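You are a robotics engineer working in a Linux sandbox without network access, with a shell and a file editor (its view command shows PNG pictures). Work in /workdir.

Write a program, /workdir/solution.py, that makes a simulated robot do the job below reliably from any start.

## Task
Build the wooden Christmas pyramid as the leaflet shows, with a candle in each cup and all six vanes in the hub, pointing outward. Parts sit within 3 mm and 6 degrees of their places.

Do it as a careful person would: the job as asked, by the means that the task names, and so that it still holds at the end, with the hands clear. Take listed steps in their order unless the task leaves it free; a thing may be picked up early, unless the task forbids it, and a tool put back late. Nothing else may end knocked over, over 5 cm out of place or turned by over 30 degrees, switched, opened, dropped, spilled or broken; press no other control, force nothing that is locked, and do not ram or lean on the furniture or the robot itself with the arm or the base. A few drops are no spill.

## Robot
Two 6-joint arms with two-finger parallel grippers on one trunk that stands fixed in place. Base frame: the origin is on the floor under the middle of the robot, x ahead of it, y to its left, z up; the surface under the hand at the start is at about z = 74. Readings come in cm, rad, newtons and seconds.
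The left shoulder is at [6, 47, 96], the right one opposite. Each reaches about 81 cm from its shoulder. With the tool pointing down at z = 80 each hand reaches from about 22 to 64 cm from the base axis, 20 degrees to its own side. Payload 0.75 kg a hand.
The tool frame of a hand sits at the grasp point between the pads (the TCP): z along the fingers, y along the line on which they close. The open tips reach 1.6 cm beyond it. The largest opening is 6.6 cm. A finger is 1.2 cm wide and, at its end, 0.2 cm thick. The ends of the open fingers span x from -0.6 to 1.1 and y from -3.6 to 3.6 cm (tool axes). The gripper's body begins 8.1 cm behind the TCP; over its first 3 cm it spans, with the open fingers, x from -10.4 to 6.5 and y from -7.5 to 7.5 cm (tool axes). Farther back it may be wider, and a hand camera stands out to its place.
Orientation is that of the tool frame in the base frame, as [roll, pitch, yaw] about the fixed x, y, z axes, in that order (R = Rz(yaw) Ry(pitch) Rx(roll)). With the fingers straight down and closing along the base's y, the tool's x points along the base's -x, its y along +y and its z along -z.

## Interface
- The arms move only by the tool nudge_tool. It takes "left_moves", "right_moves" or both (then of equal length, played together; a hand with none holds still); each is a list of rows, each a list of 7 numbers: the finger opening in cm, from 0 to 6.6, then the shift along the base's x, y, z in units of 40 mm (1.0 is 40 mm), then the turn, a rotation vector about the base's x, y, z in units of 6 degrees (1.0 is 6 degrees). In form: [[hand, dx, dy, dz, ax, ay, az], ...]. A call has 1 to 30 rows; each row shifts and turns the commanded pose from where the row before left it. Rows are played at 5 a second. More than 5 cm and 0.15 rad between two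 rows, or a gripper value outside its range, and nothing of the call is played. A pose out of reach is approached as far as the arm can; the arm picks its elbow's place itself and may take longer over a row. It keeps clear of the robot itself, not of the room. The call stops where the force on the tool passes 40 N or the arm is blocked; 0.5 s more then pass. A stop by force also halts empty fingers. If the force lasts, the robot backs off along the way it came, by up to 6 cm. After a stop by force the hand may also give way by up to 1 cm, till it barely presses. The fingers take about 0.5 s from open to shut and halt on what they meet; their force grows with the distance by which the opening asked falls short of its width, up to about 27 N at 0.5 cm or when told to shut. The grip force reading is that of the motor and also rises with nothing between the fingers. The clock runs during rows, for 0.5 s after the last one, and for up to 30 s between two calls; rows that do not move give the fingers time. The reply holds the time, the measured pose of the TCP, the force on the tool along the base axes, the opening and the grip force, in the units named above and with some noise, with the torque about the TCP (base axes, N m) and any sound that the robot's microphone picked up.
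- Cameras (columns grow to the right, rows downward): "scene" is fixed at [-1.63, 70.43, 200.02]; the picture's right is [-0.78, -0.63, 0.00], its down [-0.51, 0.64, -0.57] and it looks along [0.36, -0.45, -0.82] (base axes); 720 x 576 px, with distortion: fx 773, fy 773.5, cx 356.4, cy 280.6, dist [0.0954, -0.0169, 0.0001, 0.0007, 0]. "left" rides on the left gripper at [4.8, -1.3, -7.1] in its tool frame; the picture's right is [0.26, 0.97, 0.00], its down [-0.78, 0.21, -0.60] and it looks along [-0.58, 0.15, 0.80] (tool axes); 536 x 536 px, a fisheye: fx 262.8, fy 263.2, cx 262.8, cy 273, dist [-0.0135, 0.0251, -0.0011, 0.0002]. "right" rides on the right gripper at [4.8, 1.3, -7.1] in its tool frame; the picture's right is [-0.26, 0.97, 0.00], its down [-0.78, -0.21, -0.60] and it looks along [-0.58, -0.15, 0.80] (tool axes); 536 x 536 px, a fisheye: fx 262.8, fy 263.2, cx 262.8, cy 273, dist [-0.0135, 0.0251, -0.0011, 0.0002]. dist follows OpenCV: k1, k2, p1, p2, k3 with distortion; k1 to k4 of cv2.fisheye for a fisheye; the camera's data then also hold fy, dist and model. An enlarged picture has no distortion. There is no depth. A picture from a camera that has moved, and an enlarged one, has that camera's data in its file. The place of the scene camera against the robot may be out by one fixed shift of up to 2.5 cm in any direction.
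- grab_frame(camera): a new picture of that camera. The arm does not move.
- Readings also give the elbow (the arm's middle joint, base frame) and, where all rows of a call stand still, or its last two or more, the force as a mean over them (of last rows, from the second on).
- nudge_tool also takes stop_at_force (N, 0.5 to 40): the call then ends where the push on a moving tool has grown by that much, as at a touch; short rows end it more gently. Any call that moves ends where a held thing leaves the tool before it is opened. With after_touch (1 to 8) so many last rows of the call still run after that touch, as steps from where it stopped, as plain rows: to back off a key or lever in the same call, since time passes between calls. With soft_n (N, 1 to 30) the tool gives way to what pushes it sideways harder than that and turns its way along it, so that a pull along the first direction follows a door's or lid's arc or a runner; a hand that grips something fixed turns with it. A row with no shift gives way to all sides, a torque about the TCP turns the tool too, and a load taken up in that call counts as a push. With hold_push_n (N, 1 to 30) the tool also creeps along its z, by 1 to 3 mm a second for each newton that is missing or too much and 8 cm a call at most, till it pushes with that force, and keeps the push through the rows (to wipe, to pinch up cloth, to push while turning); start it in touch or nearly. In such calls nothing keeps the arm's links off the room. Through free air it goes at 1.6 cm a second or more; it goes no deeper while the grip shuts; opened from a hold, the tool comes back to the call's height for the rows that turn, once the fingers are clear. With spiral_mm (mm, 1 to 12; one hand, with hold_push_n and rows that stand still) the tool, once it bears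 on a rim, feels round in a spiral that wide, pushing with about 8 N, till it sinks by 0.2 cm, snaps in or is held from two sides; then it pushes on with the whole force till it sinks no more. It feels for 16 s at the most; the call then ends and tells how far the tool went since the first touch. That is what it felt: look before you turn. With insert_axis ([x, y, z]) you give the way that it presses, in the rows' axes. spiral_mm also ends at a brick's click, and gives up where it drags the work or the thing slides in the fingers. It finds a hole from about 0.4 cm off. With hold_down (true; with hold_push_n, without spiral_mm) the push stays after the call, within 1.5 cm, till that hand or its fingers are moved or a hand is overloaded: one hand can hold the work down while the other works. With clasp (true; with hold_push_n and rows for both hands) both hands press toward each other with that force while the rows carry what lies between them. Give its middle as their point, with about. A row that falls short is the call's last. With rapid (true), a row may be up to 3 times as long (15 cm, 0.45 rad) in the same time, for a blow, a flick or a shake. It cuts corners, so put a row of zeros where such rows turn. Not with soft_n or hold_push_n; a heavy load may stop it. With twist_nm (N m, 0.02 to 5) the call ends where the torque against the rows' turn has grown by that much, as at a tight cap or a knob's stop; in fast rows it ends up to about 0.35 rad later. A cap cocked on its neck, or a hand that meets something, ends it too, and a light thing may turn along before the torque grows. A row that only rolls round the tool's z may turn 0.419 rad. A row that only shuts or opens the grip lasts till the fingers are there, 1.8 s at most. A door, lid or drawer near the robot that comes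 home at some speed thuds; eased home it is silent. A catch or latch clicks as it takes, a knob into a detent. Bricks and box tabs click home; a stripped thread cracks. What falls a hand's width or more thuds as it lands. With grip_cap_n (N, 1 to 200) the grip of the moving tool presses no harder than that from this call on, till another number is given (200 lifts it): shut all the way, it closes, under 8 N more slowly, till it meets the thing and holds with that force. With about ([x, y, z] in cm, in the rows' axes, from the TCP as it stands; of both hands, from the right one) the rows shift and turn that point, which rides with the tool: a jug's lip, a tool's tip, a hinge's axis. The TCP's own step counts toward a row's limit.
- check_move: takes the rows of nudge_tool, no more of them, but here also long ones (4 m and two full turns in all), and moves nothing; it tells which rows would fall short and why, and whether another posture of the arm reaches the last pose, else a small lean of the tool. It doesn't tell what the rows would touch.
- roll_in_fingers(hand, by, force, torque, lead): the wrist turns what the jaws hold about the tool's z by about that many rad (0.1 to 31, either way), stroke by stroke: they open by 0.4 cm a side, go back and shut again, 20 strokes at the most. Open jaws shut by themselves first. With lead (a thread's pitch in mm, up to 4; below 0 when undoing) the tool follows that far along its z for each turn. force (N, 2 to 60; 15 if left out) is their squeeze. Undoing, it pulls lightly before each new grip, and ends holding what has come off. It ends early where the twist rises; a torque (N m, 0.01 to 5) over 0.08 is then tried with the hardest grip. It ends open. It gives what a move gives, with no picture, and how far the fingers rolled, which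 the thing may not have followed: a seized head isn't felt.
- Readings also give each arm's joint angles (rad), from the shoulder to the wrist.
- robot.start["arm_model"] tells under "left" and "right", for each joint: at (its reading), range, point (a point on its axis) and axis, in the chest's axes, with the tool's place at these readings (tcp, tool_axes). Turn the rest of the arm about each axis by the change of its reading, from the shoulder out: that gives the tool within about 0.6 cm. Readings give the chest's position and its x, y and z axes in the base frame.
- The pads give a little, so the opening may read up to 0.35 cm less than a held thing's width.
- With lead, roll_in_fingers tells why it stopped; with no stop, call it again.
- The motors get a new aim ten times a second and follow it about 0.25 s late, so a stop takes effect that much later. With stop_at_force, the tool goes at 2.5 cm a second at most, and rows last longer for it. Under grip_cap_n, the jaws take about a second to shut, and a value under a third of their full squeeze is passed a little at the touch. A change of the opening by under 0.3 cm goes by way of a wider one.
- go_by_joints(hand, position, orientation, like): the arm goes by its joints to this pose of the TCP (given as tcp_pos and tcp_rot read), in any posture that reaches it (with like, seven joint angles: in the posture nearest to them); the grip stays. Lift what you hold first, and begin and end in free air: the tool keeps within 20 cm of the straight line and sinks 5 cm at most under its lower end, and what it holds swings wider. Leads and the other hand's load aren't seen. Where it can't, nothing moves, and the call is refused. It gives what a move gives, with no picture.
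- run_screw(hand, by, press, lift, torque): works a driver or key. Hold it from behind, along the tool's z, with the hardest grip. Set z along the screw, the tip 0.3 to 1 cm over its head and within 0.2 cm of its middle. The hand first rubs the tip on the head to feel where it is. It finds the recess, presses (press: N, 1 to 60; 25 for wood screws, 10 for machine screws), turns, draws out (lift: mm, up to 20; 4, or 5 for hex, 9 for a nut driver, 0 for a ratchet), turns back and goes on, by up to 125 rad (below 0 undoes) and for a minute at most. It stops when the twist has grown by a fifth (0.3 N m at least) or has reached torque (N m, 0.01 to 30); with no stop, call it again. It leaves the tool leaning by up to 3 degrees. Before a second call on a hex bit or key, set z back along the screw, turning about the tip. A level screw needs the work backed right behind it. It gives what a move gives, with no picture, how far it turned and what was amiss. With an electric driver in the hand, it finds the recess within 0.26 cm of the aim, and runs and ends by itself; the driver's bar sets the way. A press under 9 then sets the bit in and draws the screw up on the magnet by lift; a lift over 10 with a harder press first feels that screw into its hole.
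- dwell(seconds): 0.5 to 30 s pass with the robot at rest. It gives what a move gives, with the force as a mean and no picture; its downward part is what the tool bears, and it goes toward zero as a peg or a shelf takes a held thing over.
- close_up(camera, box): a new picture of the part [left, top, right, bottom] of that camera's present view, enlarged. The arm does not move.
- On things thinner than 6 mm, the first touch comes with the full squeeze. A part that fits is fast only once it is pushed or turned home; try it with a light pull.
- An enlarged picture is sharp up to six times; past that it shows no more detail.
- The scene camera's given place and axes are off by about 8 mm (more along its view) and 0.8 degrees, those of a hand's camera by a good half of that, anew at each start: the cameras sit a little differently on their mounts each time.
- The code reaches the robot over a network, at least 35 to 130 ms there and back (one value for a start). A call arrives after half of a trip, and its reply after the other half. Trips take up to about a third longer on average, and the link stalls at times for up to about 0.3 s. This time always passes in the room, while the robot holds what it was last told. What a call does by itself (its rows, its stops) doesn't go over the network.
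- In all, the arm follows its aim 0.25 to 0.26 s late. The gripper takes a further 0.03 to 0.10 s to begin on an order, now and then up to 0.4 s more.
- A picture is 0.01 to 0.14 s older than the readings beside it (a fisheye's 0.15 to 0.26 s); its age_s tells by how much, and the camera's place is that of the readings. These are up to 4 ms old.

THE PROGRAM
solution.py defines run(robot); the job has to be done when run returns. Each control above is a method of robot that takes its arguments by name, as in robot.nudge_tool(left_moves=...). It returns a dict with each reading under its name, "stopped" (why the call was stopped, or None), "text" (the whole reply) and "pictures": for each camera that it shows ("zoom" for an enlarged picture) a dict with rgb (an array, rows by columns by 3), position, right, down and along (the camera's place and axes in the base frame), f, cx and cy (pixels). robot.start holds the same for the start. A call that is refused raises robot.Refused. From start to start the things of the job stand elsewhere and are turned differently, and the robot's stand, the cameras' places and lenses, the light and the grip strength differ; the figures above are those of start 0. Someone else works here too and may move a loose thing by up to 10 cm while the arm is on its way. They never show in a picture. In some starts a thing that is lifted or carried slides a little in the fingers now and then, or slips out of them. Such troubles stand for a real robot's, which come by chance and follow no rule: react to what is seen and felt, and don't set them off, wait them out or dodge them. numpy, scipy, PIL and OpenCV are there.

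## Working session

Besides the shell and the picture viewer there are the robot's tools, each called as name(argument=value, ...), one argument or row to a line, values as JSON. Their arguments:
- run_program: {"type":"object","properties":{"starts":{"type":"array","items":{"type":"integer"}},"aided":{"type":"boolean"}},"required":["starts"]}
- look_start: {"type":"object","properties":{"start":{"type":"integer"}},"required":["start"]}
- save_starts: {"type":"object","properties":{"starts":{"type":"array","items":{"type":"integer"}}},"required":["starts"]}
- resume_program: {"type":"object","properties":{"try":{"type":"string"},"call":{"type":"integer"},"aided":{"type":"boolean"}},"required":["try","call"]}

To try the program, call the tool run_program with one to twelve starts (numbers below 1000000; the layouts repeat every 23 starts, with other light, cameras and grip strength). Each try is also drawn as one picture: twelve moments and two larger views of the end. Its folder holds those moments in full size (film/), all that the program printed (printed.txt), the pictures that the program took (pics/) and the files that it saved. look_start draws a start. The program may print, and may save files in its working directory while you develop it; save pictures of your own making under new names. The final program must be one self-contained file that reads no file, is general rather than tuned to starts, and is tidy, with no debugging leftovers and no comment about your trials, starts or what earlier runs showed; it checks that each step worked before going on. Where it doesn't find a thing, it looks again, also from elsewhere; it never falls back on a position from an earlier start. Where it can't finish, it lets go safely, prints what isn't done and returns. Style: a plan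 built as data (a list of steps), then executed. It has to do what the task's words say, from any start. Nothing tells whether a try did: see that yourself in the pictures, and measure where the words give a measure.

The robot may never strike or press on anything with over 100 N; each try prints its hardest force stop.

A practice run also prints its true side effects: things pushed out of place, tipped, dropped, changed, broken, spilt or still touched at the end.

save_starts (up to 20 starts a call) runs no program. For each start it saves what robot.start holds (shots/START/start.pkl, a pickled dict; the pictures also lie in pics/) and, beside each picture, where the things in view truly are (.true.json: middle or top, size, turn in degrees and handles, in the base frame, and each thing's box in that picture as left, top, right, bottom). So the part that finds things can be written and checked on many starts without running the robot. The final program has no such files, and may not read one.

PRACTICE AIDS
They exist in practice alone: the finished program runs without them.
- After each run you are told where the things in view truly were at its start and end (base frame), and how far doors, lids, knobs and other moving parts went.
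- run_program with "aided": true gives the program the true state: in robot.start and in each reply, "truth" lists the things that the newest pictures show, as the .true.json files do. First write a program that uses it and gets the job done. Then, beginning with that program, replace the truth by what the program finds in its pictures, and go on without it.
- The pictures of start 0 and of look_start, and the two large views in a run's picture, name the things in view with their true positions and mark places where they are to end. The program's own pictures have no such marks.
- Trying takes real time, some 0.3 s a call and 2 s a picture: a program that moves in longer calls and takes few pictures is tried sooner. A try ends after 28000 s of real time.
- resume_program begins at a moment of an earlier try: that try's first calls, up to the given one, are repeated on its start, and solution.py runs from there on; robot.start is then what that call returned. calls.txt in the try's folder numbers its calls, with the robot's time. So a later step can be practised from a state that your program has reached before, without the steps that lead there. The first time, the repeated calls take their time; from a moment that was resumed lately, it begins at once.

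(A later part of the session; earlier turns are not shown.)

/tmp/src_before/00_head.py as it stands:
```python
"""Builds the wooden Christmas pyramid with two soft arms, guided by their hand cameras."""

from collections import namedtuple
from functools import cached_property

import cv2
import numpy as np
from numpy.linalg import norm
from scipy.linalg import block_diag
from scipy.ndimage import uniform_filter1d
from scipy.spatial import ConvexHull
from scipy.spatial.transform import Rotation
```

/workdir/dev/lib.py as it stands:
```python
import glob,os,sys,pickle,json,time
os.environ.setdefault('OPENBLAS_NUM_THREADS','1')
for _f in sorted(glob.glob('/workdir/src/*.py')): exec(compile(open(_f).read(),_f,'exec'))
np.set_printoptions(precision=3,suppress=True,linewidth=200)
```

```bash
cd /workdir && wc -l src/*.py && cat src/70_search.py
```

```text
    15 src/00_head.py
    85 src/10_geometry.py
   178 src/20_shape.py
    61 src/30_parts.py
    37 src/32_steps.py
    74 src/35_kin.py
    75 src/37_body.py
   120 src/40_view.py
   191 src/45_belief.py
   120 src/55_arm.py
    99 src/60_cell.py
    84 src/65_route.py
   159 src/70_search.py
   109 src/72_survey.py
    62 src/74_grips.py
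   158 src/76_transfer.py
   128 src/78_look.py
   249 src/80_skills.py
   164 src/85_shove.py
   135 src/90_run.py
  2303 total
# ---------------------------------------------------------------- finding things

def on_table(shape, T, choice=None):
    """The resting pose nearest to T, of the first so many."""
    rest = min(shape.rests[:choice], key=lambda rest: abs(place(rest, shape.middle)[2] - place(T, shape.middle)[2])
               + 3 * (abs(rest[2, 2] - T[2, 2]) if shape.round else norm(rest[2, :3] - T[2, :3])))
    M = T[:3, :3] @ rest[:3, :3].T
    if shape.round and abs(rest[2, 2]) < 0.99:
        M = np.outer(T[:3, 2], rest[:3, 2])
    rest = pose(about_z(np.arctan2(M[1, 0] - M[0, 1], M[0, 0] + M[1, 1]))) @ rest
    return shifted(rest, (place(T, shape.middle) - place(rest, shape.middle)) * [1, 1, 0])


def lookalikes(shape, T):
    """Poses with much the same outline: a vane may be rolled about its length."""
    rolls = np.arange(4 if shape is SHAPES["vane"] else 1) * 90 * DEG
    return [T @ BLADE @ pose(turn(X * roll)) @ inverse(BLADE) for roll in rolls]


class Search:
    """Looks in a set of views for things that the known ones do not explain."""

    CORNER, CELL, COUNTS = np.array([14, -84, TABLE]), 0.4, np.array([230, 420, 70])

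    def __init__(self, views, known):
        self.views, self.known, self.grids = views, known, {}
        self.masks = [view.uncovered(known + view.robot) for view in views]
        self.floor = self.CORNER + np.stack(np.meshgrid(range(92), range(168), 0, indexing="ij"), -1)[:, :, 0]

    def votes(self, points, colour):
        """How many views show the colour at each point, and how many see the point at all."""
        return sum(np.array(view.votes(points, colour, mask), np.float32) for view, mask in zip(self.views, self.masks))

    def nearness(self, points, limit):
        """Each point's distance from the known things, up to the limit."""
        distances = np.full(len(points), limit)
        for shape, T in self.known:
            local = unplace(T, points)
            near = shape.beyond(local) < limit
            distances[near] = np.minimum(distances[near], shape.distances(local[near]))
        return distances

    def filled(self, points, colour):
        """From 0 to 1: how surely there is something of this colour at each point; below 0 inside known things."""
        if colour not in self.grids:
            self.grids[colour] = np.full(self.COUNTS.prod(), -128, np.int8)
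        grid = self.grids[colour]
        cells = np.moveaxis(((points - self.CORNER) / self.CELL).astype(int), -1, 0)
        cells = np.ravel_multi_index(tuple(cells), self.COUNTS, mode="clip")
        new = np.unique(cells[grid[cells] == -128])
        centres = self.CORNER + (np.c_[np.unravel_index(new, self.COUNTS)] + 0.5) * self.CELL
        yes, every = self.votes(centres, colour)
        grid[new] = np.where(self.nearness(centres, 0.0) < -0.2, -30, 100 * (yes + 0.2) / (3 * every - 2 * yes + 0.7))
        return grid[cells] / 100 * (points[..., 2] > TABLE - 0.3)

    def table_outline(self):
        yes, every = self.votes(self.floor, BLUE)
        blue = cv2.morphologyEx((yes > 0.5 * every).astype(np.uint8), cv2.MORPH_OPEN, np.ones((2, 2)))
        labels = cv2.connectedComponents(blue)[1]
        areas = np.bincount(labels.ravel(), blue.ravel())
        top = areas[labels] > 0.12 * areas.max()
        return ConvexHull(self.floor[top][:, :2]).equations

    def scores(self, shape, R, p):
        """For a stack of poses: how well the shape is filled and the air beside it empty."""
        skin = shape.skin[np.random.default_rng(0).permutation(len(shape.skin))]
        kinds = skin[:, 6] * 2 + (np.abs(skin[:, 5]) > 0.7)
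        skin = np.vstack([skin[kinds == kind][:40] for kind in np.unique(kinds)])
        total = 0
        for colour in np.unique(skin[:, 6]).astype(int):
            points, normals = np.split(skin[skin[:, 6] == colour, :6], 2, axis=1)
            air = points + (0.7 + shape.radius / 25) * normals
            inner, outer = (np.swapaxes(R @ v.T, 1, 2) + p[:, None] for v in (points - 0.12 * normals, air))
            weights = (shape.distances(air) > 0.4) * (1.01 - (R[:, 2] @ normals.T) ** 2)
            total = total + self.filled(inner, colour).mean(1) - 2 * (inner[..., 2] < TABLE - 0.3).mean(1)
            total = total - 0.7 * (np.maximum(self.filled(outer, colour), 0) * weights).sum(1) / weights.sum(1)
        return total

    def guesses(self, shape, seeds, tilt):
        """Poses that score well, best first, from random trials that lean by about tilt."""
        def jolt(count, size):
            return Rotation.from_rotvec(RANDOM.normal(0, 1, (count, 3)) * size).as_matrix()

        def distinct(R, middles, scores, count):
            order = np.argsort(-scores)
            keys, kept = np.c_[middles[:, :2] / 3, R[:, :, 2] if shape.round else R[:, :, 0]], []
            while len(order) and len(kept) < count:
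                kept.append(order[0])
                order = order[norm(keys[order] - keys[order[0]], axis=1) > 1]
            return kept

        def judged(R, middles):
            return self.scores(shape, R, middles - R @ shape.middle) - 0.1 * tilt * (middles[:, 2] - level)

        count = int(np.clip(30 * len(seeds), 1500, 5000))
        rests = np.array(shape.rests)
        rests = rests[RANDOM.integers(len(rests), size=count)]
        R = jolt(count, [tilt, tilt, 0]) @ jolt(count, 9 * Z) @ rests[:, :3, :3]
        hits = shape.skin[RANDOM.integers(len(shape.skin), size=count), :3]
        middles = seeds[RANDOM.integers(len(seeds), size=count)] + (R @ (shape.middle - hits)[..., None])[..., 0]
        middles[:, 2] = rests[:, 2, :3] @ shape.middle + rests[:, 2, 3] + RANDOM.uniform(0, 4 * tilt, count)
        level = middles[:, 2].mean()
        best = distinct(R, middles, judged(R, middles), 40)
        R, middles = R[best], middles[best]
        for size in np.geomspace(1, 0.15, 16 if tilt else 8):
            size = size * (np.arange(20 * len(R)) % 20 > 0)[:, None] * [1, 1, 1]
            R = jolt(len(size), size * [tilt / 2, tilt / 2, 0.3]) @ R.repeat(20, 0)
            middles = middles.repeat(20, 0) + RANDOM.normal(0, size * [1, 1, tilt] * (0.4 + shape.radius / 12))
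            scores = judged(R, middles)
            best = scores.reshape(-1, 20).argmax(1) + np.arange(0, len(R), 20)
            R, middles, scores = R[best], middles[best], scores[best]
        return [pose(R[k], middles[k] - R[k] @ shape.middle) for k in distinct(R, middles, scores, 7) if scores[k] > 0.1]

    def check(self, shape, T, tilt, nested=0.3):
        """Fit the edges in the best views; give a mark from 0 to 1 and the pose."""
        def worth(pair):
            view, mask = pair
            pixels = view.project(unplace(view.T, place(T, shape.cloud)))
            u, v = pixels[view.holds(pixels)].astype(int).T
            return -mask[v, u].sum() / norm(view.T[:3, 3] - T[:3, 3])

        views = [view for view, _ in sorted(zip(self.views, self.masks), key=worth)[:4]]
        size = 0.3 + shape.radius / 40
        cov = spread([size, size, 0.05 + 0.7 * tilt], [0.008 + 0.3 * tilt] * 2 + [0.7 / shape.radius], T[:3, :3])
        about = adjoint(pose(p=shape.middle))
        found = fit(shape, T, about @ cov @ about.T, views, self.known)
        if found is None or found.seen < 0.25:
            return 0, T
        body, rest = [(shape, found.T)], on_table(shape, found.T)
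        room = clearance(body, self.known, 1.5)
        overlap = -min(room + nested, headroom(body) + 0.3, 0)
        floating = ramp(room, 0.5, 1.5) * ramp((place(found.T, shape.middle) - place(rest, shape.middle))[2], 0.6, 1.2)
        blue, every = self.votes(place(found.T, shape.skin[:, :3] - 0.12 * shape.skin[:, 3:6]), BLUE)
        bare = max(blue.sum() / (every.sum() + 1) - 0.03, 0)
        return found.quality - 0.5 * overlap - 0.4 * floating - 2 * bare, found.T

    def find(self, shape, allowed, likely=()):
        """The best mark and pose for a thing of this shape over the allowed part of the table."""
        def best():
            return max(found, key=lambda pair: pair[0])

        found = [(0, None)]
        for T in likely:
            for tilt in (0, 0.4) if self.scores(shape, T[None, :3, :3], T[None, :3, 3])[0] > 0.05 else ():
                mark, twin = self.check(shape, T, tilt, 3)
                found.append((mark - 0.25 * tilt, twin))
        spots = self.floor[allowed(self.floor)]
        spots = np.vstack([spots + 0.9 * Z, spots + [0.5, 0.5, 2.0], spots + [0.5, 0, 3.5]])
        seeds = spots[self.filled(spots, shape.colour) > 0.45]
        propped = seeds[self.nearness(seeds, 4.0) < 4]
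        for enough, (tilt, origins) in product((0.7, 0.62, 0.55), ((0, seeds), (0.6, seeds), (0.6, propped))):
            tilt *= shape.portable
            for T in self.guesses(shape, origins, tilt) if len(origins) and best()[0] < enough else ():
                for twin in lookalikes(shape, T) if best()[0] < 0.7 else ():
                    mark, twin = self.check(shape, twin if tilt else on_table(shape, twin), tilt)
                    found.append((mark - 0.08 * tilt, twin))
        return best()
```

```bash
cd /workdir && cat src/72_survey.py && cat sur.sh dev/sur.py
```

```text
STATIONS = [(34, 14, 103, -15, 0), (46, 12, 105, -45, 15), (50, 30, 104, -25, 10),
            (50, 48, 104, -10, 5), (36, 54, 103, 15, -5), (33, 34, 102, -60, 0)]
FOUND, FARTHEST = 0.45, 80.0


def station(hand, x, y, z, yaw, lean):
    R = about_z(-SIDE[hand] * yaw * DEG) @ about_y(np.pi - lean * DEG)
    return pose(R, [x, -SIDE[hand] * y, z])


def overview(arm, stray=0.0):
    """Wide views from above one arm's half of the table."""
    park(arm.partner)
    views = []
    for numbers in STATIONS:
        T = station(arm.hand, *(numbers + stray * RANDOM.uniform(-1, 1, 5) * [6, 7, 0, 40, 10]))
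        if slack(joints_for(arm.hand, T)) > 0 and find_route(arm, T):
            travel(arm, T)
            views.append(arm.cell.picture(arm))
    return views


def revisit(cell, views, measure=lambda view: None):
    """Measure in earlier views, then place their cameras by all that is known."""
    for action in (measure, cell.situate):
        for view in views:
            cell.recall(view.readings)
            action(view)
    cell.recall(cell.reply)


def usual_places(cell, kind):
    """The free holes in the block in which parts of this kind come, and their free seats."""
    block, holes = HOMES.get(kind, (None, []))
    seats = [Seat(thing, hole, None) for thing in cell.all(block) for hole in holes]
    if any(thing.handled and thing.kind == kind for thing in cell.kit):
        seats += free_seats(cell, next(step for step in PLAN if step.part == kind))
    return [seat for seat in seats if all(norm(seat.T[:3, 3] - thing.T[:3, 3]) > 1 for thing in cell.all(kind))]


def discover(cell, thing, views, near=None, least=FOUND):
    """Look for a thing in the views and, if it is there, note its place."""
    def allowed(points):
        nearby = near is None or norm((points - near)[..., :2], axis=-1) < 22
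        return nearby & (cell.inland(points) > 1.5) & (thing.kind == "leaflet" or points[..., 0] < FARTHEST)

    seats, count = usual_places(cell, thing.kind), len(SLOTS) if thing.kind == "hub" else 2
    likely = [seat.T @ T for seat in seats for T in (SYMMETRIES["hub"][:4] if thing.kind == "hub" else [np.eye(4)])]
    mark, T = Search(views, cell.bodies()).find(thing.shape, allowed, likely)
    if mark > least:
        if any(other.parent is thing for other in cell.kit):
            T = min((T @ pose(about_z(2 * np.pi * k / count)) for k in range(count)), key=lambda T: apart(T, thing.T))
        thing.lay(T, 0.4)
        for seat in seats:
            if seat.holds(thing, 0.8, 15):
                thing.put(seat.host, T if seat.mouths else seat.T, [0.1, 0.1, 0.2 if seat.mouths else 0.05], 0.03, seat.T)
                thing.seat = seat if seat.mouths else None
        thing.found, thing.origin = True, thing.T
        revisit(cell, views, lambda view: cell.track(thing, view))


def take_stock(cell, views, near=None):
    """Strike off the things that have gone from their places, and look for all that are missing."""
    gone = []
    revisit(cell, views, lambda view: gone.extend(cell.scan(view)))
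    for thing in gone:
        thing.found = gone.count(thing) < 2
    for thing in cell.kit:
        if not thing.found:
            discover(cell, thing, views, near)


def find_base(cell, views):
    """Find the base in a single view, then bring all views into agreement on it."""
    cell.table = Search(views, []).table_outline()
    base, best = cell.kit[0], (0, None)
    for view in sorted(views, key=lambda view: abs(view.T[1, 3]))[:6]:
        if best[0] < 0.65:
            found = Search([view], []).find(base.shape, lambda points: cell.inland(points) > 0)
            best = max(best, found, key=lambda pair: pair[0])
    if best[0] > FOUND:
        base.lay(best[1], 2.0)
        base.found, base.origin = True, base.T
        views.sort(key=lambda view: norm(view.T[:3, 3] - base.middle))
        revisit(cell, views, lambda view: cell.track(base, view))
        cell.table = Search(views, cell.bodies()).table_outline()
    return base.found


def survey(cell):
    """Learn where the cameras sit, how the readings err and where everything lies."""
    views = []
    for arm in cell.arms.values():
        arm.glide(shifted(arm.T, Z * max(0.5, 103 - arm.T[2, 3])), 2)
    for stray in (0, 1, 1):
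        fresh = []
        for arm in cell.arms.values():
            own = overview(arm, stray)
            for shape, T in finger_bodies(np.eye(4), WIDE):
                finger = Frame(cell.belief, arm, T, spread(0.03, 0.004))
                revisit(cell, own, lambda view: cell.measure(finger, shape, view, []))
            fresh += own
        views = fresh + views[:6]
        if cell.things or find_base(cell, views):
            take_stock(cell, views)
        if all(thing.found for thing in cell.kit if thing.shape.portable or thing.kind == "base"):
            break


cd /workdir; ls -d runs/$1 | sed -e 's/runs.//' -e 's/start//' | xargs -n3 -P2 python3 dev/sur.py 2>&1 | cut -c1-200
exec(open('/workdir/dev/ld.py').read())
class Fake:
    def __init__(s,start): s.start=start
Arm.glide=lambda *a:None
MARK=[];_find=Search.find
def find(s,shape,*a):
    r=_find(s,shape,*a);MARK.append((shape,r));return r
Search.find=find
def truth(st):
    T={}
    for f in glob.glob(f'/workdir/shots/{st%23}/pics/*.true.json'):
        J=json.load(open(f))
        for u in (J['things'] if isinstance(J,dict) else J): T[tuple(u['centre'])]=u
    return list(T.values())
def go(run,show=False):
    global overview
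    t0=time.time();MARK.clear();d='/workdir/runs/%s/'%run.replace('_','_start')
    c=load(run,min(int(f[:-4]) for f in os.listdir(d+'s')));views=wides(run,0,42,c)[:12];start=dict(views[0].readings,pictures={})
    for h in SIDE: start['pictures'][h]=dict(json.load(open(d+f'pics/000_{h}.json')),rgb=cv2.imread(d+f'pics/000_{h}.png'))
    cell=Cell(Fake(start));cell.reply=views[-1].readings
    for v in views: v.arm=cell.arms[v.arm.hand]
    def overview(arm,stray):
        if stray: raise Setback
        return [v for v in views if v.arm is arm]
    try: survey(cell)
    except Setback: pass
    tr=truth(int(run[4:]));out=[]
    E=[min([t.middle-u['centre'] for u in tr if KIND.get(u['name'])==t.kind!='leaflet'],key=norm,default=np.full(3,np.nan)) for t in cell.things];med=np.nanmedian(E,0)
    for t,e in zip(cell.things,E):
        m=min([r for s,r in MARK if s is t.shape and r[1] is not None],key=lambda r:norm(r[1][:3,3]-t.T[:3,3]))[0];e=norm(e-med)
        if m<.62 or e>.6: out.append(f"{t.kind[:3]} {m*100:.0f}/{e*10:.0f}"+'!!'*int(e>.75))
    miss=[u['centre'] for u in tr if KIND.get(u['name']) not in (None,'leaflet') and min(norm(t.middle-med-u['centre']) for t in cell.things)>1.5]
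    g=Search([],[]).floor.reshape(-1,3);p=g[cell.inland(g)>0]
    print(run,p.min(0)[:2].astype(int),p.max(0)[:2].astype(int),' '.join(out),'%.0fs'%(time.time()-t0),[(k,round(float(r[0]),2)) for s,r in MARK for k in SHAPES if SHAPES[k] is s and r[0]<FOUND] or '',miss or '',flush=True)
    if show:
        ims=[overlay(views[i],cell.bodies(),.8) for i in show];cv2.imwrite('/workdir/m.png',np.vstack([np.hstack(ims[:3]),np.hstack(ims[3:])]))
    return cell,views
if __name__=='__main__':
    for st in sys.argv[1:]: go(st,range(6,12) if len(sys.argv)==2 else None)
```

```bash
cd /workdir && cat src/00_head.py src/10_geometry.py src/20_shape.py src/30_parts.py src/32_steps.py
```

```text
"""Builds the wooden Christmas pyramid with two soft arms, guided by their hand cameras."""

from collections import Counter, namedtuple
from contextlib import suppress
from functools import cached_property
from itertools import product

import cv2
import numpy as np
from numpy.linalg import norm
from scipy.linalg import block_diag
from scipy.ndimage import uniform_filter1d
from scipy.spatial import ConvexHull
from scipy.spatial.transform import Rotation

# ---------------------------------------------------------------- geometry (cm, rad)

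X, Y, Z = np.eye(3)
DEG = np.pi / 180
TABLE = 74.0
RANDOM = np.random.default_rng(0)


def unit(v):
    v = np.asarray(v, float)
    return v / (np.sqrt((v * v).sum(-1, keepdims=True)) + 1e-12)


def turn(vector):
    return cv2.Rodrigues(np.asarray(vector, float))[0]


def turn_vector(R):
    return Rotation.from_matrix(R).as_rotvec()


def turn_onto(a, b):
    """The smallest rotation that takes the direction a to the direction b."""
    axis = np.cross(a, b)
    if norm(axis) < 1e-9:
        return np.eye(3) if a @ b > 0 else turn(np.pi * unit(np.cross(a, [0.3, 0.8, 0.5])))
    return turn(unit(axis) * np.arctan2(norm(axis), a @ b))


def angle(a, b):
    return float(np.arccos(np.clip(unit(a) @ unit(b), -1, 1)))


def pose(R=None, p=(0, 0, 0)):
    T = np.eye(4)
    if R is not None:
        T[:3, :3] = R
    T[:3, 3] = p
    return T


def inverse(T):
    return pose(T[:3, :3].T, -T[:3, 3] @ T[:3, :3])


def shifted(T, shift):
    return pose(T[:3, :3], T[:3, 3] + shift)


def place(T, points):
    return np.asarray(points, float) @ T[:3, :3].T + T[:3, 3]


def unplace(T, points):
    return (np.asarray(points, float) - T[:3, 3]) @ T[:3, :3]


def twist(v):
    return pose(turn(v[3:]), v[:3])


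def gap(A, B):
    """Shift and rotation vector from pose A to pose B, in the outer axes."""
    return B[:3, 3] - A[:3, 3], turn_vector(B[:3, :3] @ A[:3, :3].T)


def blend(A, B, share):
    shift, spin = gap(A, B)
    return pose(turn(spin * share) @ A[:3, :3], A[:3, 3] + shift * share)


def ring(count, phase=0.0):
    a = (np.arange(count) + phase) * 2 * np.pi / count
    return np.c_[np.cos(a), np.sin(a), 0 * a]


def shares(length, spacing, least=1):
    count = max(least, int(round(length / spacing)))
    return (np.arange(count) + 0.5) / count


def ramp(value, low, high):
    return np.clip((value - low) / (high - low), 0, 1)


# ---------------------------------------------------------------- shapes

PALE, DARK, RED, GREEN, BRASS, BLACK, PAPER, BLUE, HOLE = range(9)


class Shape:
    """A rigid body as edges to look for, surface points and convex solids."""

    def __init__(self):
        self.edges, self.limbs, self.skin, self.hulls = [], [], [], []
        self.portable, self.rocking, self.play = False, 0.002, np.full(3, 0.0003)

    def edge(self, points, along, first, second, colour, bevel=0.0):
        """Edge points between two faces, given by their normals."""
        ones = np.ones((len(points), 1))
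        self.edges.append(np.hstack([points, ones * along, ones * first, ones * second, ones * colour, ones * bevel]))

    def line(self, a, b, first, second, colour, bevel=0.0):
        length = norm(b - a)
        points = a + shares(length, 0.2 + length / 25, 2)[:, None] * (b - a)
        self.edge(points, unit(b - a), first, second, colour, bevel)

    def cover(self, points, normals, colour):
        ones = np.ones((len(points), 1))
        self.skin.append(np.hstack([points, ones * normals, ones * colour]))

    def turned(self, profile, colour, at=(0, 0, 0)):
        """A lathe part; the profile lists (radius, height) from the foot up."""
        path = np.array([(0, profile[0][1]), *profile, (0, profile[-1][1])], float)
        steps = np.diff(path, axis=0)
        normals = unit(steps[:, ::-1] * [1, -1])
        run = []
        for i, (r, z) in enumerate(profile):
            a, b = normals[i], normals[i + 1]
            bend = np.arctan2(a[0] * b[1] - a[1] * b[0], a @ b)
            if abs(bend) > 0.6:
                out = ring(int(16 + 7 * r))
                self.edge(at + r * out + z * Z, np.cross(Z, out), a[0] * out + a[1] * Z, b[0] * out + b[1] * Z, colour)
            run.append(at + r * ring(24 if r > 3 else 10) + z * Z)
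            if bend < -0.01 or i == len(profile) - 1:
                if np.ptp(np.vstack(run)[:, 2]) > 0.05:
                    self.hulls.append(np.vstack(run))
                run = run[-1:]
        for start, step, n in zip(path, steps, normals):
            if abs(n[0]) > 0.5 and norm(step) > 0.25:
                for r, z in start + shares(norm(step), 0.25 + norm(step) / 25)[:, None] * step:
                    self.limbs.append([[*(at + z * Z), r, *n, colour]])
            for r, z in start + shares(norm(step), 0.7 + norm(step) / 15)[:, None] * step:
                out = ring(int(5 + 4 * r), z)
                self.cover(at + r * out + z * Z, n[0] * out + n[1] * Z, colour)
        return self

    def prism(self, outline, low, high, colour, T=np.eye(4), bevel=0.0):
        """A convex outline, listed anticlockwise, drawn up from low to high."""
        flat = np.array(outline, float)
        foot, top = (place(T, np.c_[flat, np.full(len(flat), z)]) for z in (low, high))
        up = T[:3, 2]
        sides = unit(np.cross(np.roll(foot, -1, 0) - foot, up))
        for i, side in enumerate(sides):
            j = (i + 1) % len(flat)
            self.line(foot[i], foot[j], side, -up, colour, bevel)
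            self.line(top[i], top[j], side, up, colour, bevel)
            self.line(foot[i], top[i], sides[i - 1], side, colour, bevel)
            for s in shares(high - low, 0.7):
                spread = shares(norm(foot[j] - foot[i]), 0.9)[:, None] * (foot[j] - foot[i])
                self.cover(foot[i] + spread + s * (high - low) * up, side, colour)
        size = np.ptp(flat, axis=0)
        grid = np.meshgrid(*(flat[:, k].min() + size[k] * shares(size[k], 0.45 + size[k] / 30) for k in (0, 1)))
        face = place(T, np.c_[grid[0].ravel(), grid[1].ravel(), np.full(grid[0].size, low)])
        face = face[(face @ sides.T < (foot * sides).sum(1)).all(1)]
        self.cover(face, -up, colour)
        self.cover(face + (high - low) * up, up, colour)
        self.hulls.append(np.vstack([foot, top]))
        return self

    def box(self, low, high, colour, bevel=0.0):
        outline = [(low[0], low[1]), (high[0], low[1]), (high[0], high[1]), (low[0], high[1])]
        return self.prism(outline, low[2], high[2], colour, bevel=bevel)

    def bore(self, at, radius, facing=Z):
        out = ring(16)
        self.edge(at + radius * out, np.cross(Z, out), facing, -out, HOLE)
        return self

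    def slot(self, T, length, width):
        corners = place(T, np.array([(-1, -1, 0), (1, -1, 0), (1, 1, 0), (-1, 1, 0)]) * [length / 2, width / 2, 0])
        for a, b in zip(corners, np.roll(corners, -1, 0)):
            self.line(a, b, Z, unit(np.cross(Z, b - a)), HOLE)
        return self

    def done(self):
        self.edges, self.skin = np.vstack(self.edges), np.vstack(self.skin)
        self.limbs = np.vstack(self.limbs) if self.limbs else np.zeros((0, 7))
        self.round = len(self.limbs) > 0
        self.solids = [np.unique(ConvexHull(h).equations.round(4) + 0.0, axis=0) for h in self.hulls]
        self.planes, self.splits = np.vstack(self.solids), np.cumsum([len(s) for s in self.solids])[:-1]
        self.colour, self.plain = int(self.skin[0, 6]), np.ptp(self.skin[:, 6]) == 0
        self.middles = np.array([(h.min(0) + h.max(0)) / 2 for h in self.hulls])
        self.radii = np.array([norm(h - m, axis=1).max() for h, m in zip(self.hulls, self.middles)])
        self.corners = np.vstack(self.hulls)
        self.low, self.high = self.corners.min(0), self.corners.max(0)
        self.middle = (self.low + self.high) / 2
        self.radius = norm(self.corners - self.middle, axis=1).max()
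        cloud = np.vstack([self.corners, self.edges[:, :3], self.skin[:, :3]])
        self.cloud = cloud[np.unique(np.round(cloud / (0.3 + self.radius / 22)), axis=0, return_index=True)[1]]
        return self

    @cached_property
    def rests(self):
        """The poses in which the body can lie on the table, upright first."""
        if not self.portable:
            return [pose(p=TABLE * Z)]
        weights = [ConvexHull(h).volume for h in self.hulls]
        centre = np.average([h.mean(0) for h in self.hulls], axis=0, weights=weights)
        faces = ConvexHull(self.corners).equations
        found = {}
        for *down, offset in faces[np.argsort(faces[:, 2])]:
            height = -offset - centre @ down
            if (faces[:, :3] @ (centre + height * np.array(down)) + faces[:, 3]).max() < 1e-6:
                found.setdefault(round(height, 1), pose(turn_onto(np.array(down), -Z), (TABLE - offset) * Z))
        return [T for k, (height, T) in enumerate(found.items()) if k == 0 or height < min(found) + 2.5]

    def hides(self, eye, points, margin):
        """Which points lie behind or inside the body, seen from the eye."""
        hidden = np.zeros(len(points), bool)
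        rays = points - eye
        to = self.middles - eye
        near = (to * to).sum(1) - (unit(rays) @ to.T) ** 2 < (self.radii + max(margin, 0)) ** 2
        for k in np.flatnonzero(near.any(0)):
            pick = np.flatnonzero(near[:, k] & ~hidden)
            planes = self.solids[k]
            rate = rays[pick] @ planes[:, :3].T + 1e-12
            cut = (margin - planes[:, :3] @ eye - planes[:, 3]) / rate
            enter = np.where(rate < 0, cut, 0).max(1, initial=0)
            hidden[pick] = enter < np.where(rate > 0, cut, 1).min(1, initial=1)
        return hidden

    def beyond(self, points):
        """How far each point lies outside the bounding box."""
        return np.maximum(points - self.high, self.low - points).max(-1)

    def distances(self, points):
        """A lower bound of each point's distance from the body; below zero inside."""
        heights = self.planes[:, :3] @ points.T + self.planes[:, 3:]
        return np.min([part.max(0) for part in np.split(heights, self.splits)], axis=0)

    def distance(self, points, limit):
        points = points[self.beyond(points) < limit]
        return min(limit, self.distances(points).min()) if len(points) else limit

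    def outline(self, eye):
        """Edge points that face the eye: place, direction, outward side, colour, whether on the silhouette."""
        P, along, first, second = (self.edges[:, k:k + 3] for k in (0, 3, 6, 9))
        colour, bevel = self.edges[:, 12], self.edges[:, 13:]
        view = unit(eye - P)
        a, b = (first * view).sum(1), (second * view).sum(1)
        hole = colour == HOLE
        side = unit(np.cross(view, along))
        side *= np.sign((side * np.where(hole[:, None], second, first + second)).sum(1, keepdims=True) + 1e-9)
        rim = (np.minimum(a, b) < 0) & ~hole
        keep = np.where(hole, a > 0.15, (np.maximum(a, b) > 0) & (rim | (np.minimum(a, b) > 0.2)))
        keep &= np.abs((along * view).sum(1)) < 0.97
        core = (first + second) / (1 + (first * second).sum(1, keepdims=True))
        P = P + bevel * (np.where(rim[:, None], side, unit(core)) - core)
        centre, r, nr, nz = self.limbs[:, :3], *self.limbs[:, 3:6].T
        to = eye - centre
        cosine = (nr * r - nz * to[:, 2]) / (nr * np.hypot(to[:, 0], to[:, 1]) + 1e-9)
        found = [(P[keep], along[keep], side[keep], colour[keep], rim[keep])]
        keep = np.abs(cosine) < 0.9
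        for way in (-1, 1):
            a = np.arctan2(to[:, 1], to[:, 0]) + way * np.arccos(np.clip(cosine, -1, 1))
            out = np.c_[np.cos(a), np.sin(a), 0 * a]
            limb = (centre + r[:, None] * out, nr[:, None] * Z - nz[:, None] * out,
                    nr[:, None] * out + nz[:, None] * Z, self.limbs[:, 6], keep)
            found.append([v[keep] for v in limb])
        return [np.concatenate(v) for v in zip(*found)]


# ---------------------------------------------------------------- the kit and the robot's body

KIT = ["base", "leaflet", "fir", "crossbar", "spindle", "rack", "holder", *["candle"] * 4, "hub", "stand", *["vane"] * 6]
BASE_RADIUS = 10.97
CUPS = 9.2 * ring(4, 0.5)
CUP_FLOOR, CUP_RIM = 2.2, 3.7
POST_X, POST_SHOULDER, POST_TOP = 6.4, 16.5, 18.1
SPINDLE_LENGTH, CAROUSEL_TOP = 19.8, 2.4
HUB_TOP, HUB_BORE, TAB = 2.2, 2.75, 1.9
SLOTS = [pose(turn(Z * k * 60 * DEG)) @ pose(p=[3.4, 0, HUB_TOP]) for k in range(6)]
RACK_SLOTS = [pose(turn(Z * 90 * DEG), [x, 0, 2.6]) for x in np.arange(-12.5, 13, 5)]
CANDLE_HOLES = [pose(p=[x, 0, 0.5]) for x in (-6, -2, 2, 6)]
HOMES = {"candle": ("holder", CANDLE_HOLES),
         "vane": ("rack", [slot @ pose(turn(Z * way)) for slot in RACK_SLOTS for way in (0, np.pi)])}
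BLADE = pose(turn(X * 32 * DEG), [0, 0, 0.9])
PINCH = np.array([0.33, 0, 1.3])
WIDE = 6.6


def make_shapes():
    base = Shape().turned([(BASE_RADIUS, 0), (BASE_RADIUS, 1.35), (10.49, 2.2)], DARK)
    for at in CUPS:
        base.turned([(1.43, 2.24), (1.43, 2.32), (1.04, 2.32), (1.04, CUP_RIM)], BRASS, at).bore(at + CUP_RIM * Z, 0.72)
    for x in (-POST_X, POST_X):
        base.turned([(0.89, 2.2), (0.89, 4), (0.65, 4.7), (0.85, 7), (0.65, 14), (0.89, 15), (0.89, POST_SHOULDER),
                     (0.39, POST_SHOULDER), (0.39, 17.96), (0.26, POST_TOP)], PALE, x * X)
    base.turned([(1.075, 2.2), (1.075, CUP_RIM)], BRASS).bore(CUP_RIM * Z, 0.515)
    candle = Shape().turned([(0.59, 0), (0.69, 0.12), (0.69, 6.4), (0.2, 7.2)], RED)
    spindle = Shape().turned([(0.36, 0), (0.49, 0.14), (0.49, 1.6), (4.79, 1.6), (4.79, CAROUSEL_TOP),
                              (0.49, CAROUSEL_TOP), (0.49, 19.66), (0.36, SPINDLE_LENGTH)], PALE)
    fir = Shape().turned([(2.6, 0), (2.6, 0.88), (1.98, 2), (2.2, 2), (2.2, 2.88), (1.62, 4), (1.8, 4), (1.8, 4.88),
                          (1.18, 6), (1.3, 6), (1.3, 6.88), (0.7, 8)], GREEN).bore(8 * Z, 0.56).bore(0 * Z, 0.6, -Z)
    bar = Shape().box([-8, -1.3, 0], [8, 1.3, 1.2], RED)
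    for x, radius in ((-POST_X, 0.45), (0, 0.57), (POST_X, 0.45)):
        bar.bore(x * X + 1.2 * Z, radius)
    hub = Shape().turned([(4.6, 0), (4.6, 2.11), (4.5, HUB_TOP), (1.09, HUB_TOP), (1.09, 4.58), (0.4, 5.2)], DARK)
    for slot in SLOTS:
        hub.slot(slot, 1.46, 0.47)
    vane = Shape().box([-0.9, -0.585, 0], [1.5, 0.585, 1.6], PALE, 0.06)
    vane.box([-0.7, -0.18, -TAB], [0.7, 0.18, 0], PALE, 0.05)
    half = [(1.49, 0.55), (7.39, 2.1), (8.91, 1.43), (9.2, 1.0)]
    vane.prism([(x, -y) for x, y in half] + half[::-1], -0.13, 0.13, PALE, BLADE, 0.04)
    rack = Shape().box([-14.5, -2, 0], [14.5, 2, 0.5], PALE, 0.05).box([-14.5, -1.75, 0.5], [14.5, 1.75, 2.6], PALE, 0.05)
    for slot in RACK_SLOTS:
        rack.slot(slot, 1.55, 0.5)
    holder = Shape().box([-8.5, -2.2, 0], [8.5, 2.2, 2], PALE)
    for hole in CANDLE_HOLES:
        holder.bore(hole[:3, 3] + 1.5 * Z, 0.82)
    stand = Shape().box([-3.5, -3.5, 0], [3.5, 3.5, 2], PALE).bore(2 * Z, 0.62)
    leaflet = Shape().prism([(0, -21), (29.7, -21), (29.7, 21), (0, 21)], 0, 0.1, PAPER, pose(turn(-Y * 61.5 * DEG), 0.2 * Z))
    leaflet.skin = [skin[(skin[:, 2] < 4) & (skin[:, 5] > -0.1)] for skin in leaflet.skin]
    shapes = dict(base=base, candle=candle, spindle=spindle, fir=fir, crossbar=bar, hub=hub, vane=vane,
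                  rack=rack, holder=holder, stand=stand, leaflet=leaflet)
    for part in (candle, spindle, fir, bar, hub, vane):
        part.portable = True
    spindle.rocking = vane.rocking = 0.02
    hub.play, vane.play, candle.play = np.array([0.015, 0.015, 0.04]), np.full(3, 0.015), np.full(3, 0.003)
    return {kind: shape.done() for kind, shape in shapes.items()}


SHAPES = make_shapes()
# ---------------------------------------------------------------- the leaflet's steps

Step = namedtuple("Step", "name part host places mouths")
CUP_SEATS = [pose(p=cup + CUP_FLOOR * Z) for cup in CUPS]
PLAN = [
    *[Step(f"candle {k + 1} in a cup", "candle", "base", CUP_SEATS, [CUP_RIM - CUP_FLOOR]) for k in range(4)],
    Step("spindle in the bearing", "spindle", "base", [pose(p=CUP_FLOOR * Z)], [14.6, CUP_RIM - CUP_FLOOR]),
    Step("fir over the spindle", "fir", "base", [pose(p=(CUP_FLOOR + CAROUSEL_TOP) * Z)],
         [SPINDLE_LENGTH - CAROUSEL_TOP]),
    Step("crossbar on the posts", "crossbar", "base", [pose(p=POST_SHOULDER * Z)],
         [CUP_FLOOR + SPINDLE_LENGTH - POST_SHOULDER, POST_TOP - POST_SHOULDER]),
    Step("hub on the spindle", "hub", "base", [pose(p=(CUP_FLOOR + SPINDLE_LENGTH - HUB_BORE) * Z)], [HUB_BORE]),
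    *[Step(f"vane {k + 1} in the hub", "vane", "hub", SLOTS, [TAB]) for k in range(6)],
]


class Seat(namedtuple("Seat", "host local mouths spin", defaults=[0.0])):
    """A part's place on its host, once that is turned by spin. The mouths are the heights at which the part enters something."""

    @property
    def T(self):
        return self.host.T @ pose(about_z(self.spin)) @ self.local

    def holds(self, thing, height=0.28, degrees=6.0):
        """Whether the thing is in this seat, and neither higher nor more tilted than that."""
        there = inverse(self.T) @ thing.T
        spin = 0 if thing.shape.round else min(angle(there[:3, 0], T[:3, 0]) for T in SYMMETRIES[thing.kind])
        engaged = norm(there[:2, 3]) < 0.8 and spin < 15 * DEG
        return engaged and -0.8 < there[2, 3] < height and angle(there[:3, 2], Z) < degrees * DEG


def free_seats(cell, step):
    taken = [thing.seat.local for thing in cell.all(step.part) if thing.seat]
    return [Seat(host, local, step.mouths) for host in cell.all(step.host) for local in step.places
            if not any(local is T for T in taken)]
```

```bash
cd /workdir && cat dev/ld.py; cat dev/dbg.py; cat lg.sh rg.sh b.sh
```

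```text
exec(open('/workdir/dev/lib.py').read())
exec(open('/workdir/dev/draw.py').read())
G=globals()
SHARED={**{('s',k):s for k,s in SHAPES.items()},**{('p',st.part,i,j):p for j,st in enumerate(PLAN) for i,p in enumerate(st.places)}}
def load(run,n):
    class U(pickle.Unpickler):
        def persistent_load(s,k): return None if k[0]=='robot' else G[k[1]] if k[0]=='c' else SHARED[k]
    d='/workdir/runs/%s/s/'%run.replace('_','_start');n=max(int(f[:-4]) for f in os.listdir(d) if int(f[:-4])<=n)
    return U(open(d+f'{n}.pkl','rb')).load()
def moves(run):
    f=open('/workdir/runs/%s/moves.pkl'%run.replace('_','_start'),'rb');M=[]
    while 1:
        try: M.append(pickle.load(f))
        except EOFError: return M
def gname(l):
    return f"{l.action[:3]}{l.arm.hand[0].upper()}{l.grip.width}/{angle(l.tool[:3,2],-Z)/DEG:.0f}{'^' if l.tool[2,0]>0.1 else ''}"+('~%.0f'%(norm(turn_vector(l.grip.skew[:3,:3]))/DEG) if l.action=='pick' and l.grip.skew.trace()<3.99 else '')
import json,glob
def pic(run,n,cell,hand):
    d='/workdir/runs/%s/'%run.replace('_','_start')
    k=sum(1 for l in open(d+'calls.txt') if l.split() and l.split()[0].isdigit() and int(l.split()[0])<=n and l.split()[-1] in('close_up','grab_frame'))
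    fs=sorted((f for f in glob.glob(d+'pics/*.png') if '/000_' not in f),key=lambda f:int(os.path.basename(f).split('_')[0]))
    f=fs[k-1];p=json.load(open(f[:-3]+'json'));p['rgb']=cv2.imread(f)[...,::-1]
    v=View(p);v.arm=cell.arms[hand];v.readings=cell.reply;cell.situate(v);return v
def wides(run,a,b,cell):
    d='/workdir/runs/%s/'%run.replace('_','_start');M=moves(run);V=[]
    import re
    hands={int(m[1]):m[2] for m in re.finditer(r'look (\d+) ([lr])',open(d+'log.txt').read())}
    for l in open(d+'calls.txt'):
        w=l.split()
        if w[-1]=='grab_frame' and a<=int(w[0])<=b:
            n=int(w[0]);r={}
            for h in SIDE:
                q=[m for m in M if m[1]==h and m[0]<=n][-1][5];T=forward(h,q)
                r.update({h+'_joint angles':np.insert(q,2,0),h+'_tcp_pos':T[:3,3],h+'_tcp_rot':Rotation.from_matrix(T[:3,:3]).as_euler('xyz'),h+'_gripper_width':6.6})
            cell.recall(r);v=pic(run,n,cell,'left' if hands[n]=='l' else 'right');v.readings=r;v.n=n;V.append(v)
    cell.recall(cell.reply);return V
import pickle,time,os,sys,traceback
np.set_printoptions(precision=2,suppress=True,linewidth=200)
class D: seen={}; calls=0; pics=0; truth={}; view=None; marks=[]; cell=None; resume=None; stop=None; limit=3000; t0=time.time(); out=None; raw=True
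def log(*a):
    if D.out is None: D.out=open('log.txt','w',buffering=1)
    _print(f'[{D.calls}]',*a,file=D.out)
_print=print
def print(*a): log('PRINT',*a);_print(*a)
def wrap(owner,name):
    old=owner[name] if isinstance(owner,dict) else getattr(owner,name)
    def deco(f):
        new=lambda *a,**k:f(old,*a,**k)
        owner.__setitem__(name,new) if isinstance(owner,dict) else setattr(owner,name,new)
    return deco
G=globals()
class Enough(Exception): pass
def flush():
    v=D.view
    if v is None: return
    D.view=None
    if D.marks or v.fisheye:
        if D.marks: D.cell.situate(v)
        im=overlay(v,D.cell.bodies(),1);cv2.putText(im,f'{v.n} '+' '.join(D.marks)[:70],(4,16),0,.45,(255,255,255),1,cv2.LINE_AA)
        os.makedirs('o',exist_ok=True);cv2.imwrite(f'o/{v.n}.jpg',im);log('  look',v.n,v.arm.hand[0],*D.marks)
    D.marks=[]
@wrap(Cell,'call')
def _(old,cell,name,**k):
    D.cell=cell;flush()
    if time.time()-D.t0>D.limit or os.path.exists('/tmp/stop'): raise Enough
    D.calls+=1;r=old(cell,name,**k)
    if r.get('truth'):
        D.truth=r['truth']
        for u in D.truth:
            k=KIND.get(u['name'])
            if k and KIT.count(k)==1:
                t=cell.kit[KIT.index(k)]
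                if k in D.seen and not t.handled and norm(np.subtract(u['centre'],D.seen[k]))>0.5: log('== MOVED',k,D.seen.pop(k),u['centre'],'hands',*[a.T[:3,3].round() for a in cell.arms.values()])
                D.seen.setdefault(k,u['centre'])
    if r.get('stopped'): log('STOPPED',r['stopped'])
    for line in r['text'].split('\n'):
        if 'sound' in line.lower() or 'heard' in line.lower(): log('SOUND',line[:200])
    return r
@wrap(Cell,'picture')
def _(old,cell,*a):
    v=old(cell,*a);v.n=D.calls;D.view=v;return v
@wrap(Cell,'track')
def _(old,cell,t,view,*a):
    A=inverse(view.arm.camera.T)@t.T;m=old(cell,t,view,*a);B=inverse(view.arm.camera.T)@t.T
    if view is D.view and (m is not None or not view.fisheye): D.marks.append(f"{t.kind[:3]}:"+('-' if m is None else f"{m*100:.0f}/{norm(place(A,t.shape.middle)-place(B,t.shape.middle))*10:.1f}mm/{norm(gap(A,B)[1])/DEG:.1f}d"))
    return m
def force(arm): return np.array(arm.cell.reply[arm.hand+'_force'])
@wrap(Arm,'settle')
def _(old,arm,T,within):
    c=D.calls;old(arm,T,within);flush()
    if D.calls>c: log('  settle',D.calls-c,arm.miss(T)*10)
@wrap(Insertion,'line_up')
def _(old,s,mouth,above):
    old(s,mouth,above);log('  lined up above %.1f off %.1f'%((s.height()-mouth)*10,s.offset()*10))
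for _n in ('press_home','slide_base','turn_hub','rake','look_for','put_aside','find_in_hand','inspect','withdraw','survey'):
    @wrap(G,_n)
    def _(old,*a):
        log('==',old.__name__,*[getattr(v,'kind',getattr(v,'hand','%.0f'%(v/DEG) if isinstance(v,float) else '')) for v in a],'t',D.cell.reply['t'] if D.cell else 0)
        try: old(*a)
        finally:
            flush()
            for t in [v for v in a if isinstance(v,Thing)] or ([t for t in D.cell.kit if t.seat] if old.__name__=='inspect' else []): log('  ->' if old.__name__!='inspect' else '  =>',t.found,state(t))
            if old.__name__ in('survey','look_for'): log('== missing',[t.kind for t in D.cell.kit if not t.found])
@wrap(Arm,'jaws')
def _(old,arm,o):
    p=place(arm.T,PINCH);old(arm,o);log('  jaws',arm.hand[0],round(o,2),arm.width,'moved',(place(arm.T,PINCH)-p)*10,force(arm))
@wrap(Arm,'glide')
def _(old,arm,T,pace=1.0,free=True):
    p=place(arm.T,PINCH);old(arm,T,pace,free)
    if not free: log('   went',((place(arm.T,PINCH)-p)*10).round(1),'miss',(arm.miss(T)*10).round(1),'F',force(arm))
@wrap(G,'lower')
def _(old,arm,tool_at,height,to,step,*a):
    h=height();r=old(arm,tool_at,height,to,step,*a)
    if h>to: log('  lower %.2f -> %.2f (%.2f)'%(h,height(),to),r)
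    return r
def true_of(t):
    c=[u for u in D.truth if KIND.get(u['name'])==t.kind]
    return min(c,key=lambda u:norm(t.middle-u['centre'])) if c else None
def state(t):
    u=true_of(t);s='' if u is None else f"TRUE {u['centre']} yaw {u['yaw']} tilt {u['tilt']}"
    if t.seat: E=inverse(t.seat.T)@t.T;s+=f" seat err {E[:3,3]*10} tilt {angle(E[:3,2],Z)/DEG:.1f}"+(' yaw %.1f'%(E[1,0]/DEG))*(t.kind=='vane')
    return f"{t.kind} est {t.middle} tilt {angle(t.T[:3,2],Z)/DEG:.0f} {s}"
for _n in list(ACTIONS):
    @wrap(ACTIONS,_n)
    def _(old,leg,t):
        log('==',leg.action,t.kind,leg.arm.hand,'w',leg.grip.width,'tilt %.0f'%(angle(leg.tool[:3,2],-Z)/DEG),'camup'*int(leg.tool[2,0]>.1),'skew %.0f'%(norm(turn_vector(leg.grip.skew[:3,:3]))/DEG),'q',joints_for(leg.arm.hand,leg.tool),'t',D.cell.reply['t'],'real %.0f cpu %.0f'%(time.time()-D.t0,time.process_time()))
        try: old(leg,t)
        finally: flush();log('  ->',state(t))
SHARED={**{('s',k):s for k,s in SHAPES.items()},**{('p',st.part,i,j):p for j,st in enumerate(PLAN) for i,p in enumerate(st.places)}}
class P(pickle.Pickler):
    def persistent_id(s,o):
        if o is D.cell.robot: return ('robot',)
        if isinstance(o,type) and G.get(o.__name__) is o: return ('c',o.__name__)
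        return next((k for k,v in SHARED.items() if v is o),None)
def load(f,robot=None):
    class U(pickle.Unpickler):
        def persistent_load(s,k): return robot if k[0]=='robot' else G[k[1]] if k[0]=='c' else SHARED[k]
    return U(open(f,'rb')).load()
def snap(cell):
    for a in cell.arms.values(): a.lens.rgb=None
    cell.reply={k:v for k,v in cell.reply.items() if k!='pictures'};os.makedirs('s',exist_ok=True);P(open(f's/{D.calls}.pkl','wb')).dump(cell)
@wrap(G,'advance')
def _(old,cell,step):
    D.cell=cell;snap(cell)
    if D.stop and step.name.startswith(D.stop): raise Enough
    old(cell,step)
@wrap(G,'sight')
def _(old,arms,*a,**k):
    snap(arms[0].cell);return old(arms,*a,**k)
@wrap(G,'run')
def _(old,robot):
    try:
        if robot.start['t']>0:
            D.calls=int(D.resume.split('/')[-1]);cell=load('/workdir/runs/%s/s/%s.pkl'%tuple(D.resume.split('/')),robot)
            log('resumed',cell.reply['t'],robot.start['t']);cell.reply=robot.start;cell.recall(robot.start);D.cell=cell;build(cell);withdraw(cell)
        else: old(robot)
    except Enough: log('enough')
    except Exception: log(traceback.format_exc());_print('CRASH',traceback.format_exc()[-300:])
    flush();log('END undone',len(undone(D.cell)),'real %.0f cpu %.0f'%(time.time()-D.t0,time.process_time()))
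@wrap(Arm,'follow')
def _(old,arm,poses,*a,**k):
    q,aim,w=arm.q,arm.aim,np.r_[force(arm),arm.cell.reply[arm.hand+'_moment']]
    try: old(arm,poses,*a,**k)
    finally: pickle.dump((D.calls,arm.hand,a,q,arm.readings_for(poses[-1]),arm.q,aim,D.sent,w,np.r_[force(arm),arm.cell.reply[arm.hand+'_moment']],arm.cell.reply['t']),open('moves.pkl','ab'))
@wrap(Arm,'send')
def _(old,arm,aims,**k):
    D.sent=aims[-1];return old(arm,aims,**k)
#!/bin/bash
# lg.sh RUN[_START] [pattern] [width]
for d in /workdir/runs/${1/_/_start}$([[ $1 == *_* ]] || echo '_*'); do echo "## $(basename $d)"; grep -E "${2:-==|PRINT|SOUND|END|Error}" $d/log.txt | sed -e 's/ q \[.*\] t/ t/' -e '/END/!s/ t [0-9.]*\( real.*\)\?$//' -e 's/est \[[^]]*\] tilt [0-9]* //' -e 's/skew 0//' -e 's/PRINT Setback: the/!/' -e 's/stopped: stopped in.*left the tool.*/LEFT TOOL/' -e 's/  */ /g' -e 's/== //' | cut -c1-${3:-130} | paste -sd' ' ; done
#!/bin/bash
# rg.sh RUN_START from to [width]
awk -F'[][]' -v a=$2 -v b=$3 '$2+0>=a && $2+0<=b' /workdir/runs/${1/_/_start}/log.txt | sed -e 's/  */ /g' -e 's/look [0-9]* /look /' | cut -c1-${4:-130}
#!/bin/bash
cd /workdir; echo "$1" > /tmp/opt.py; shift; python3 build.py dev/draw.py dev/dbg.py "$@" /tmp/opt.py; rm -f /tmp/stop; python3 -c "exec(open('solution.py').read())"
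```

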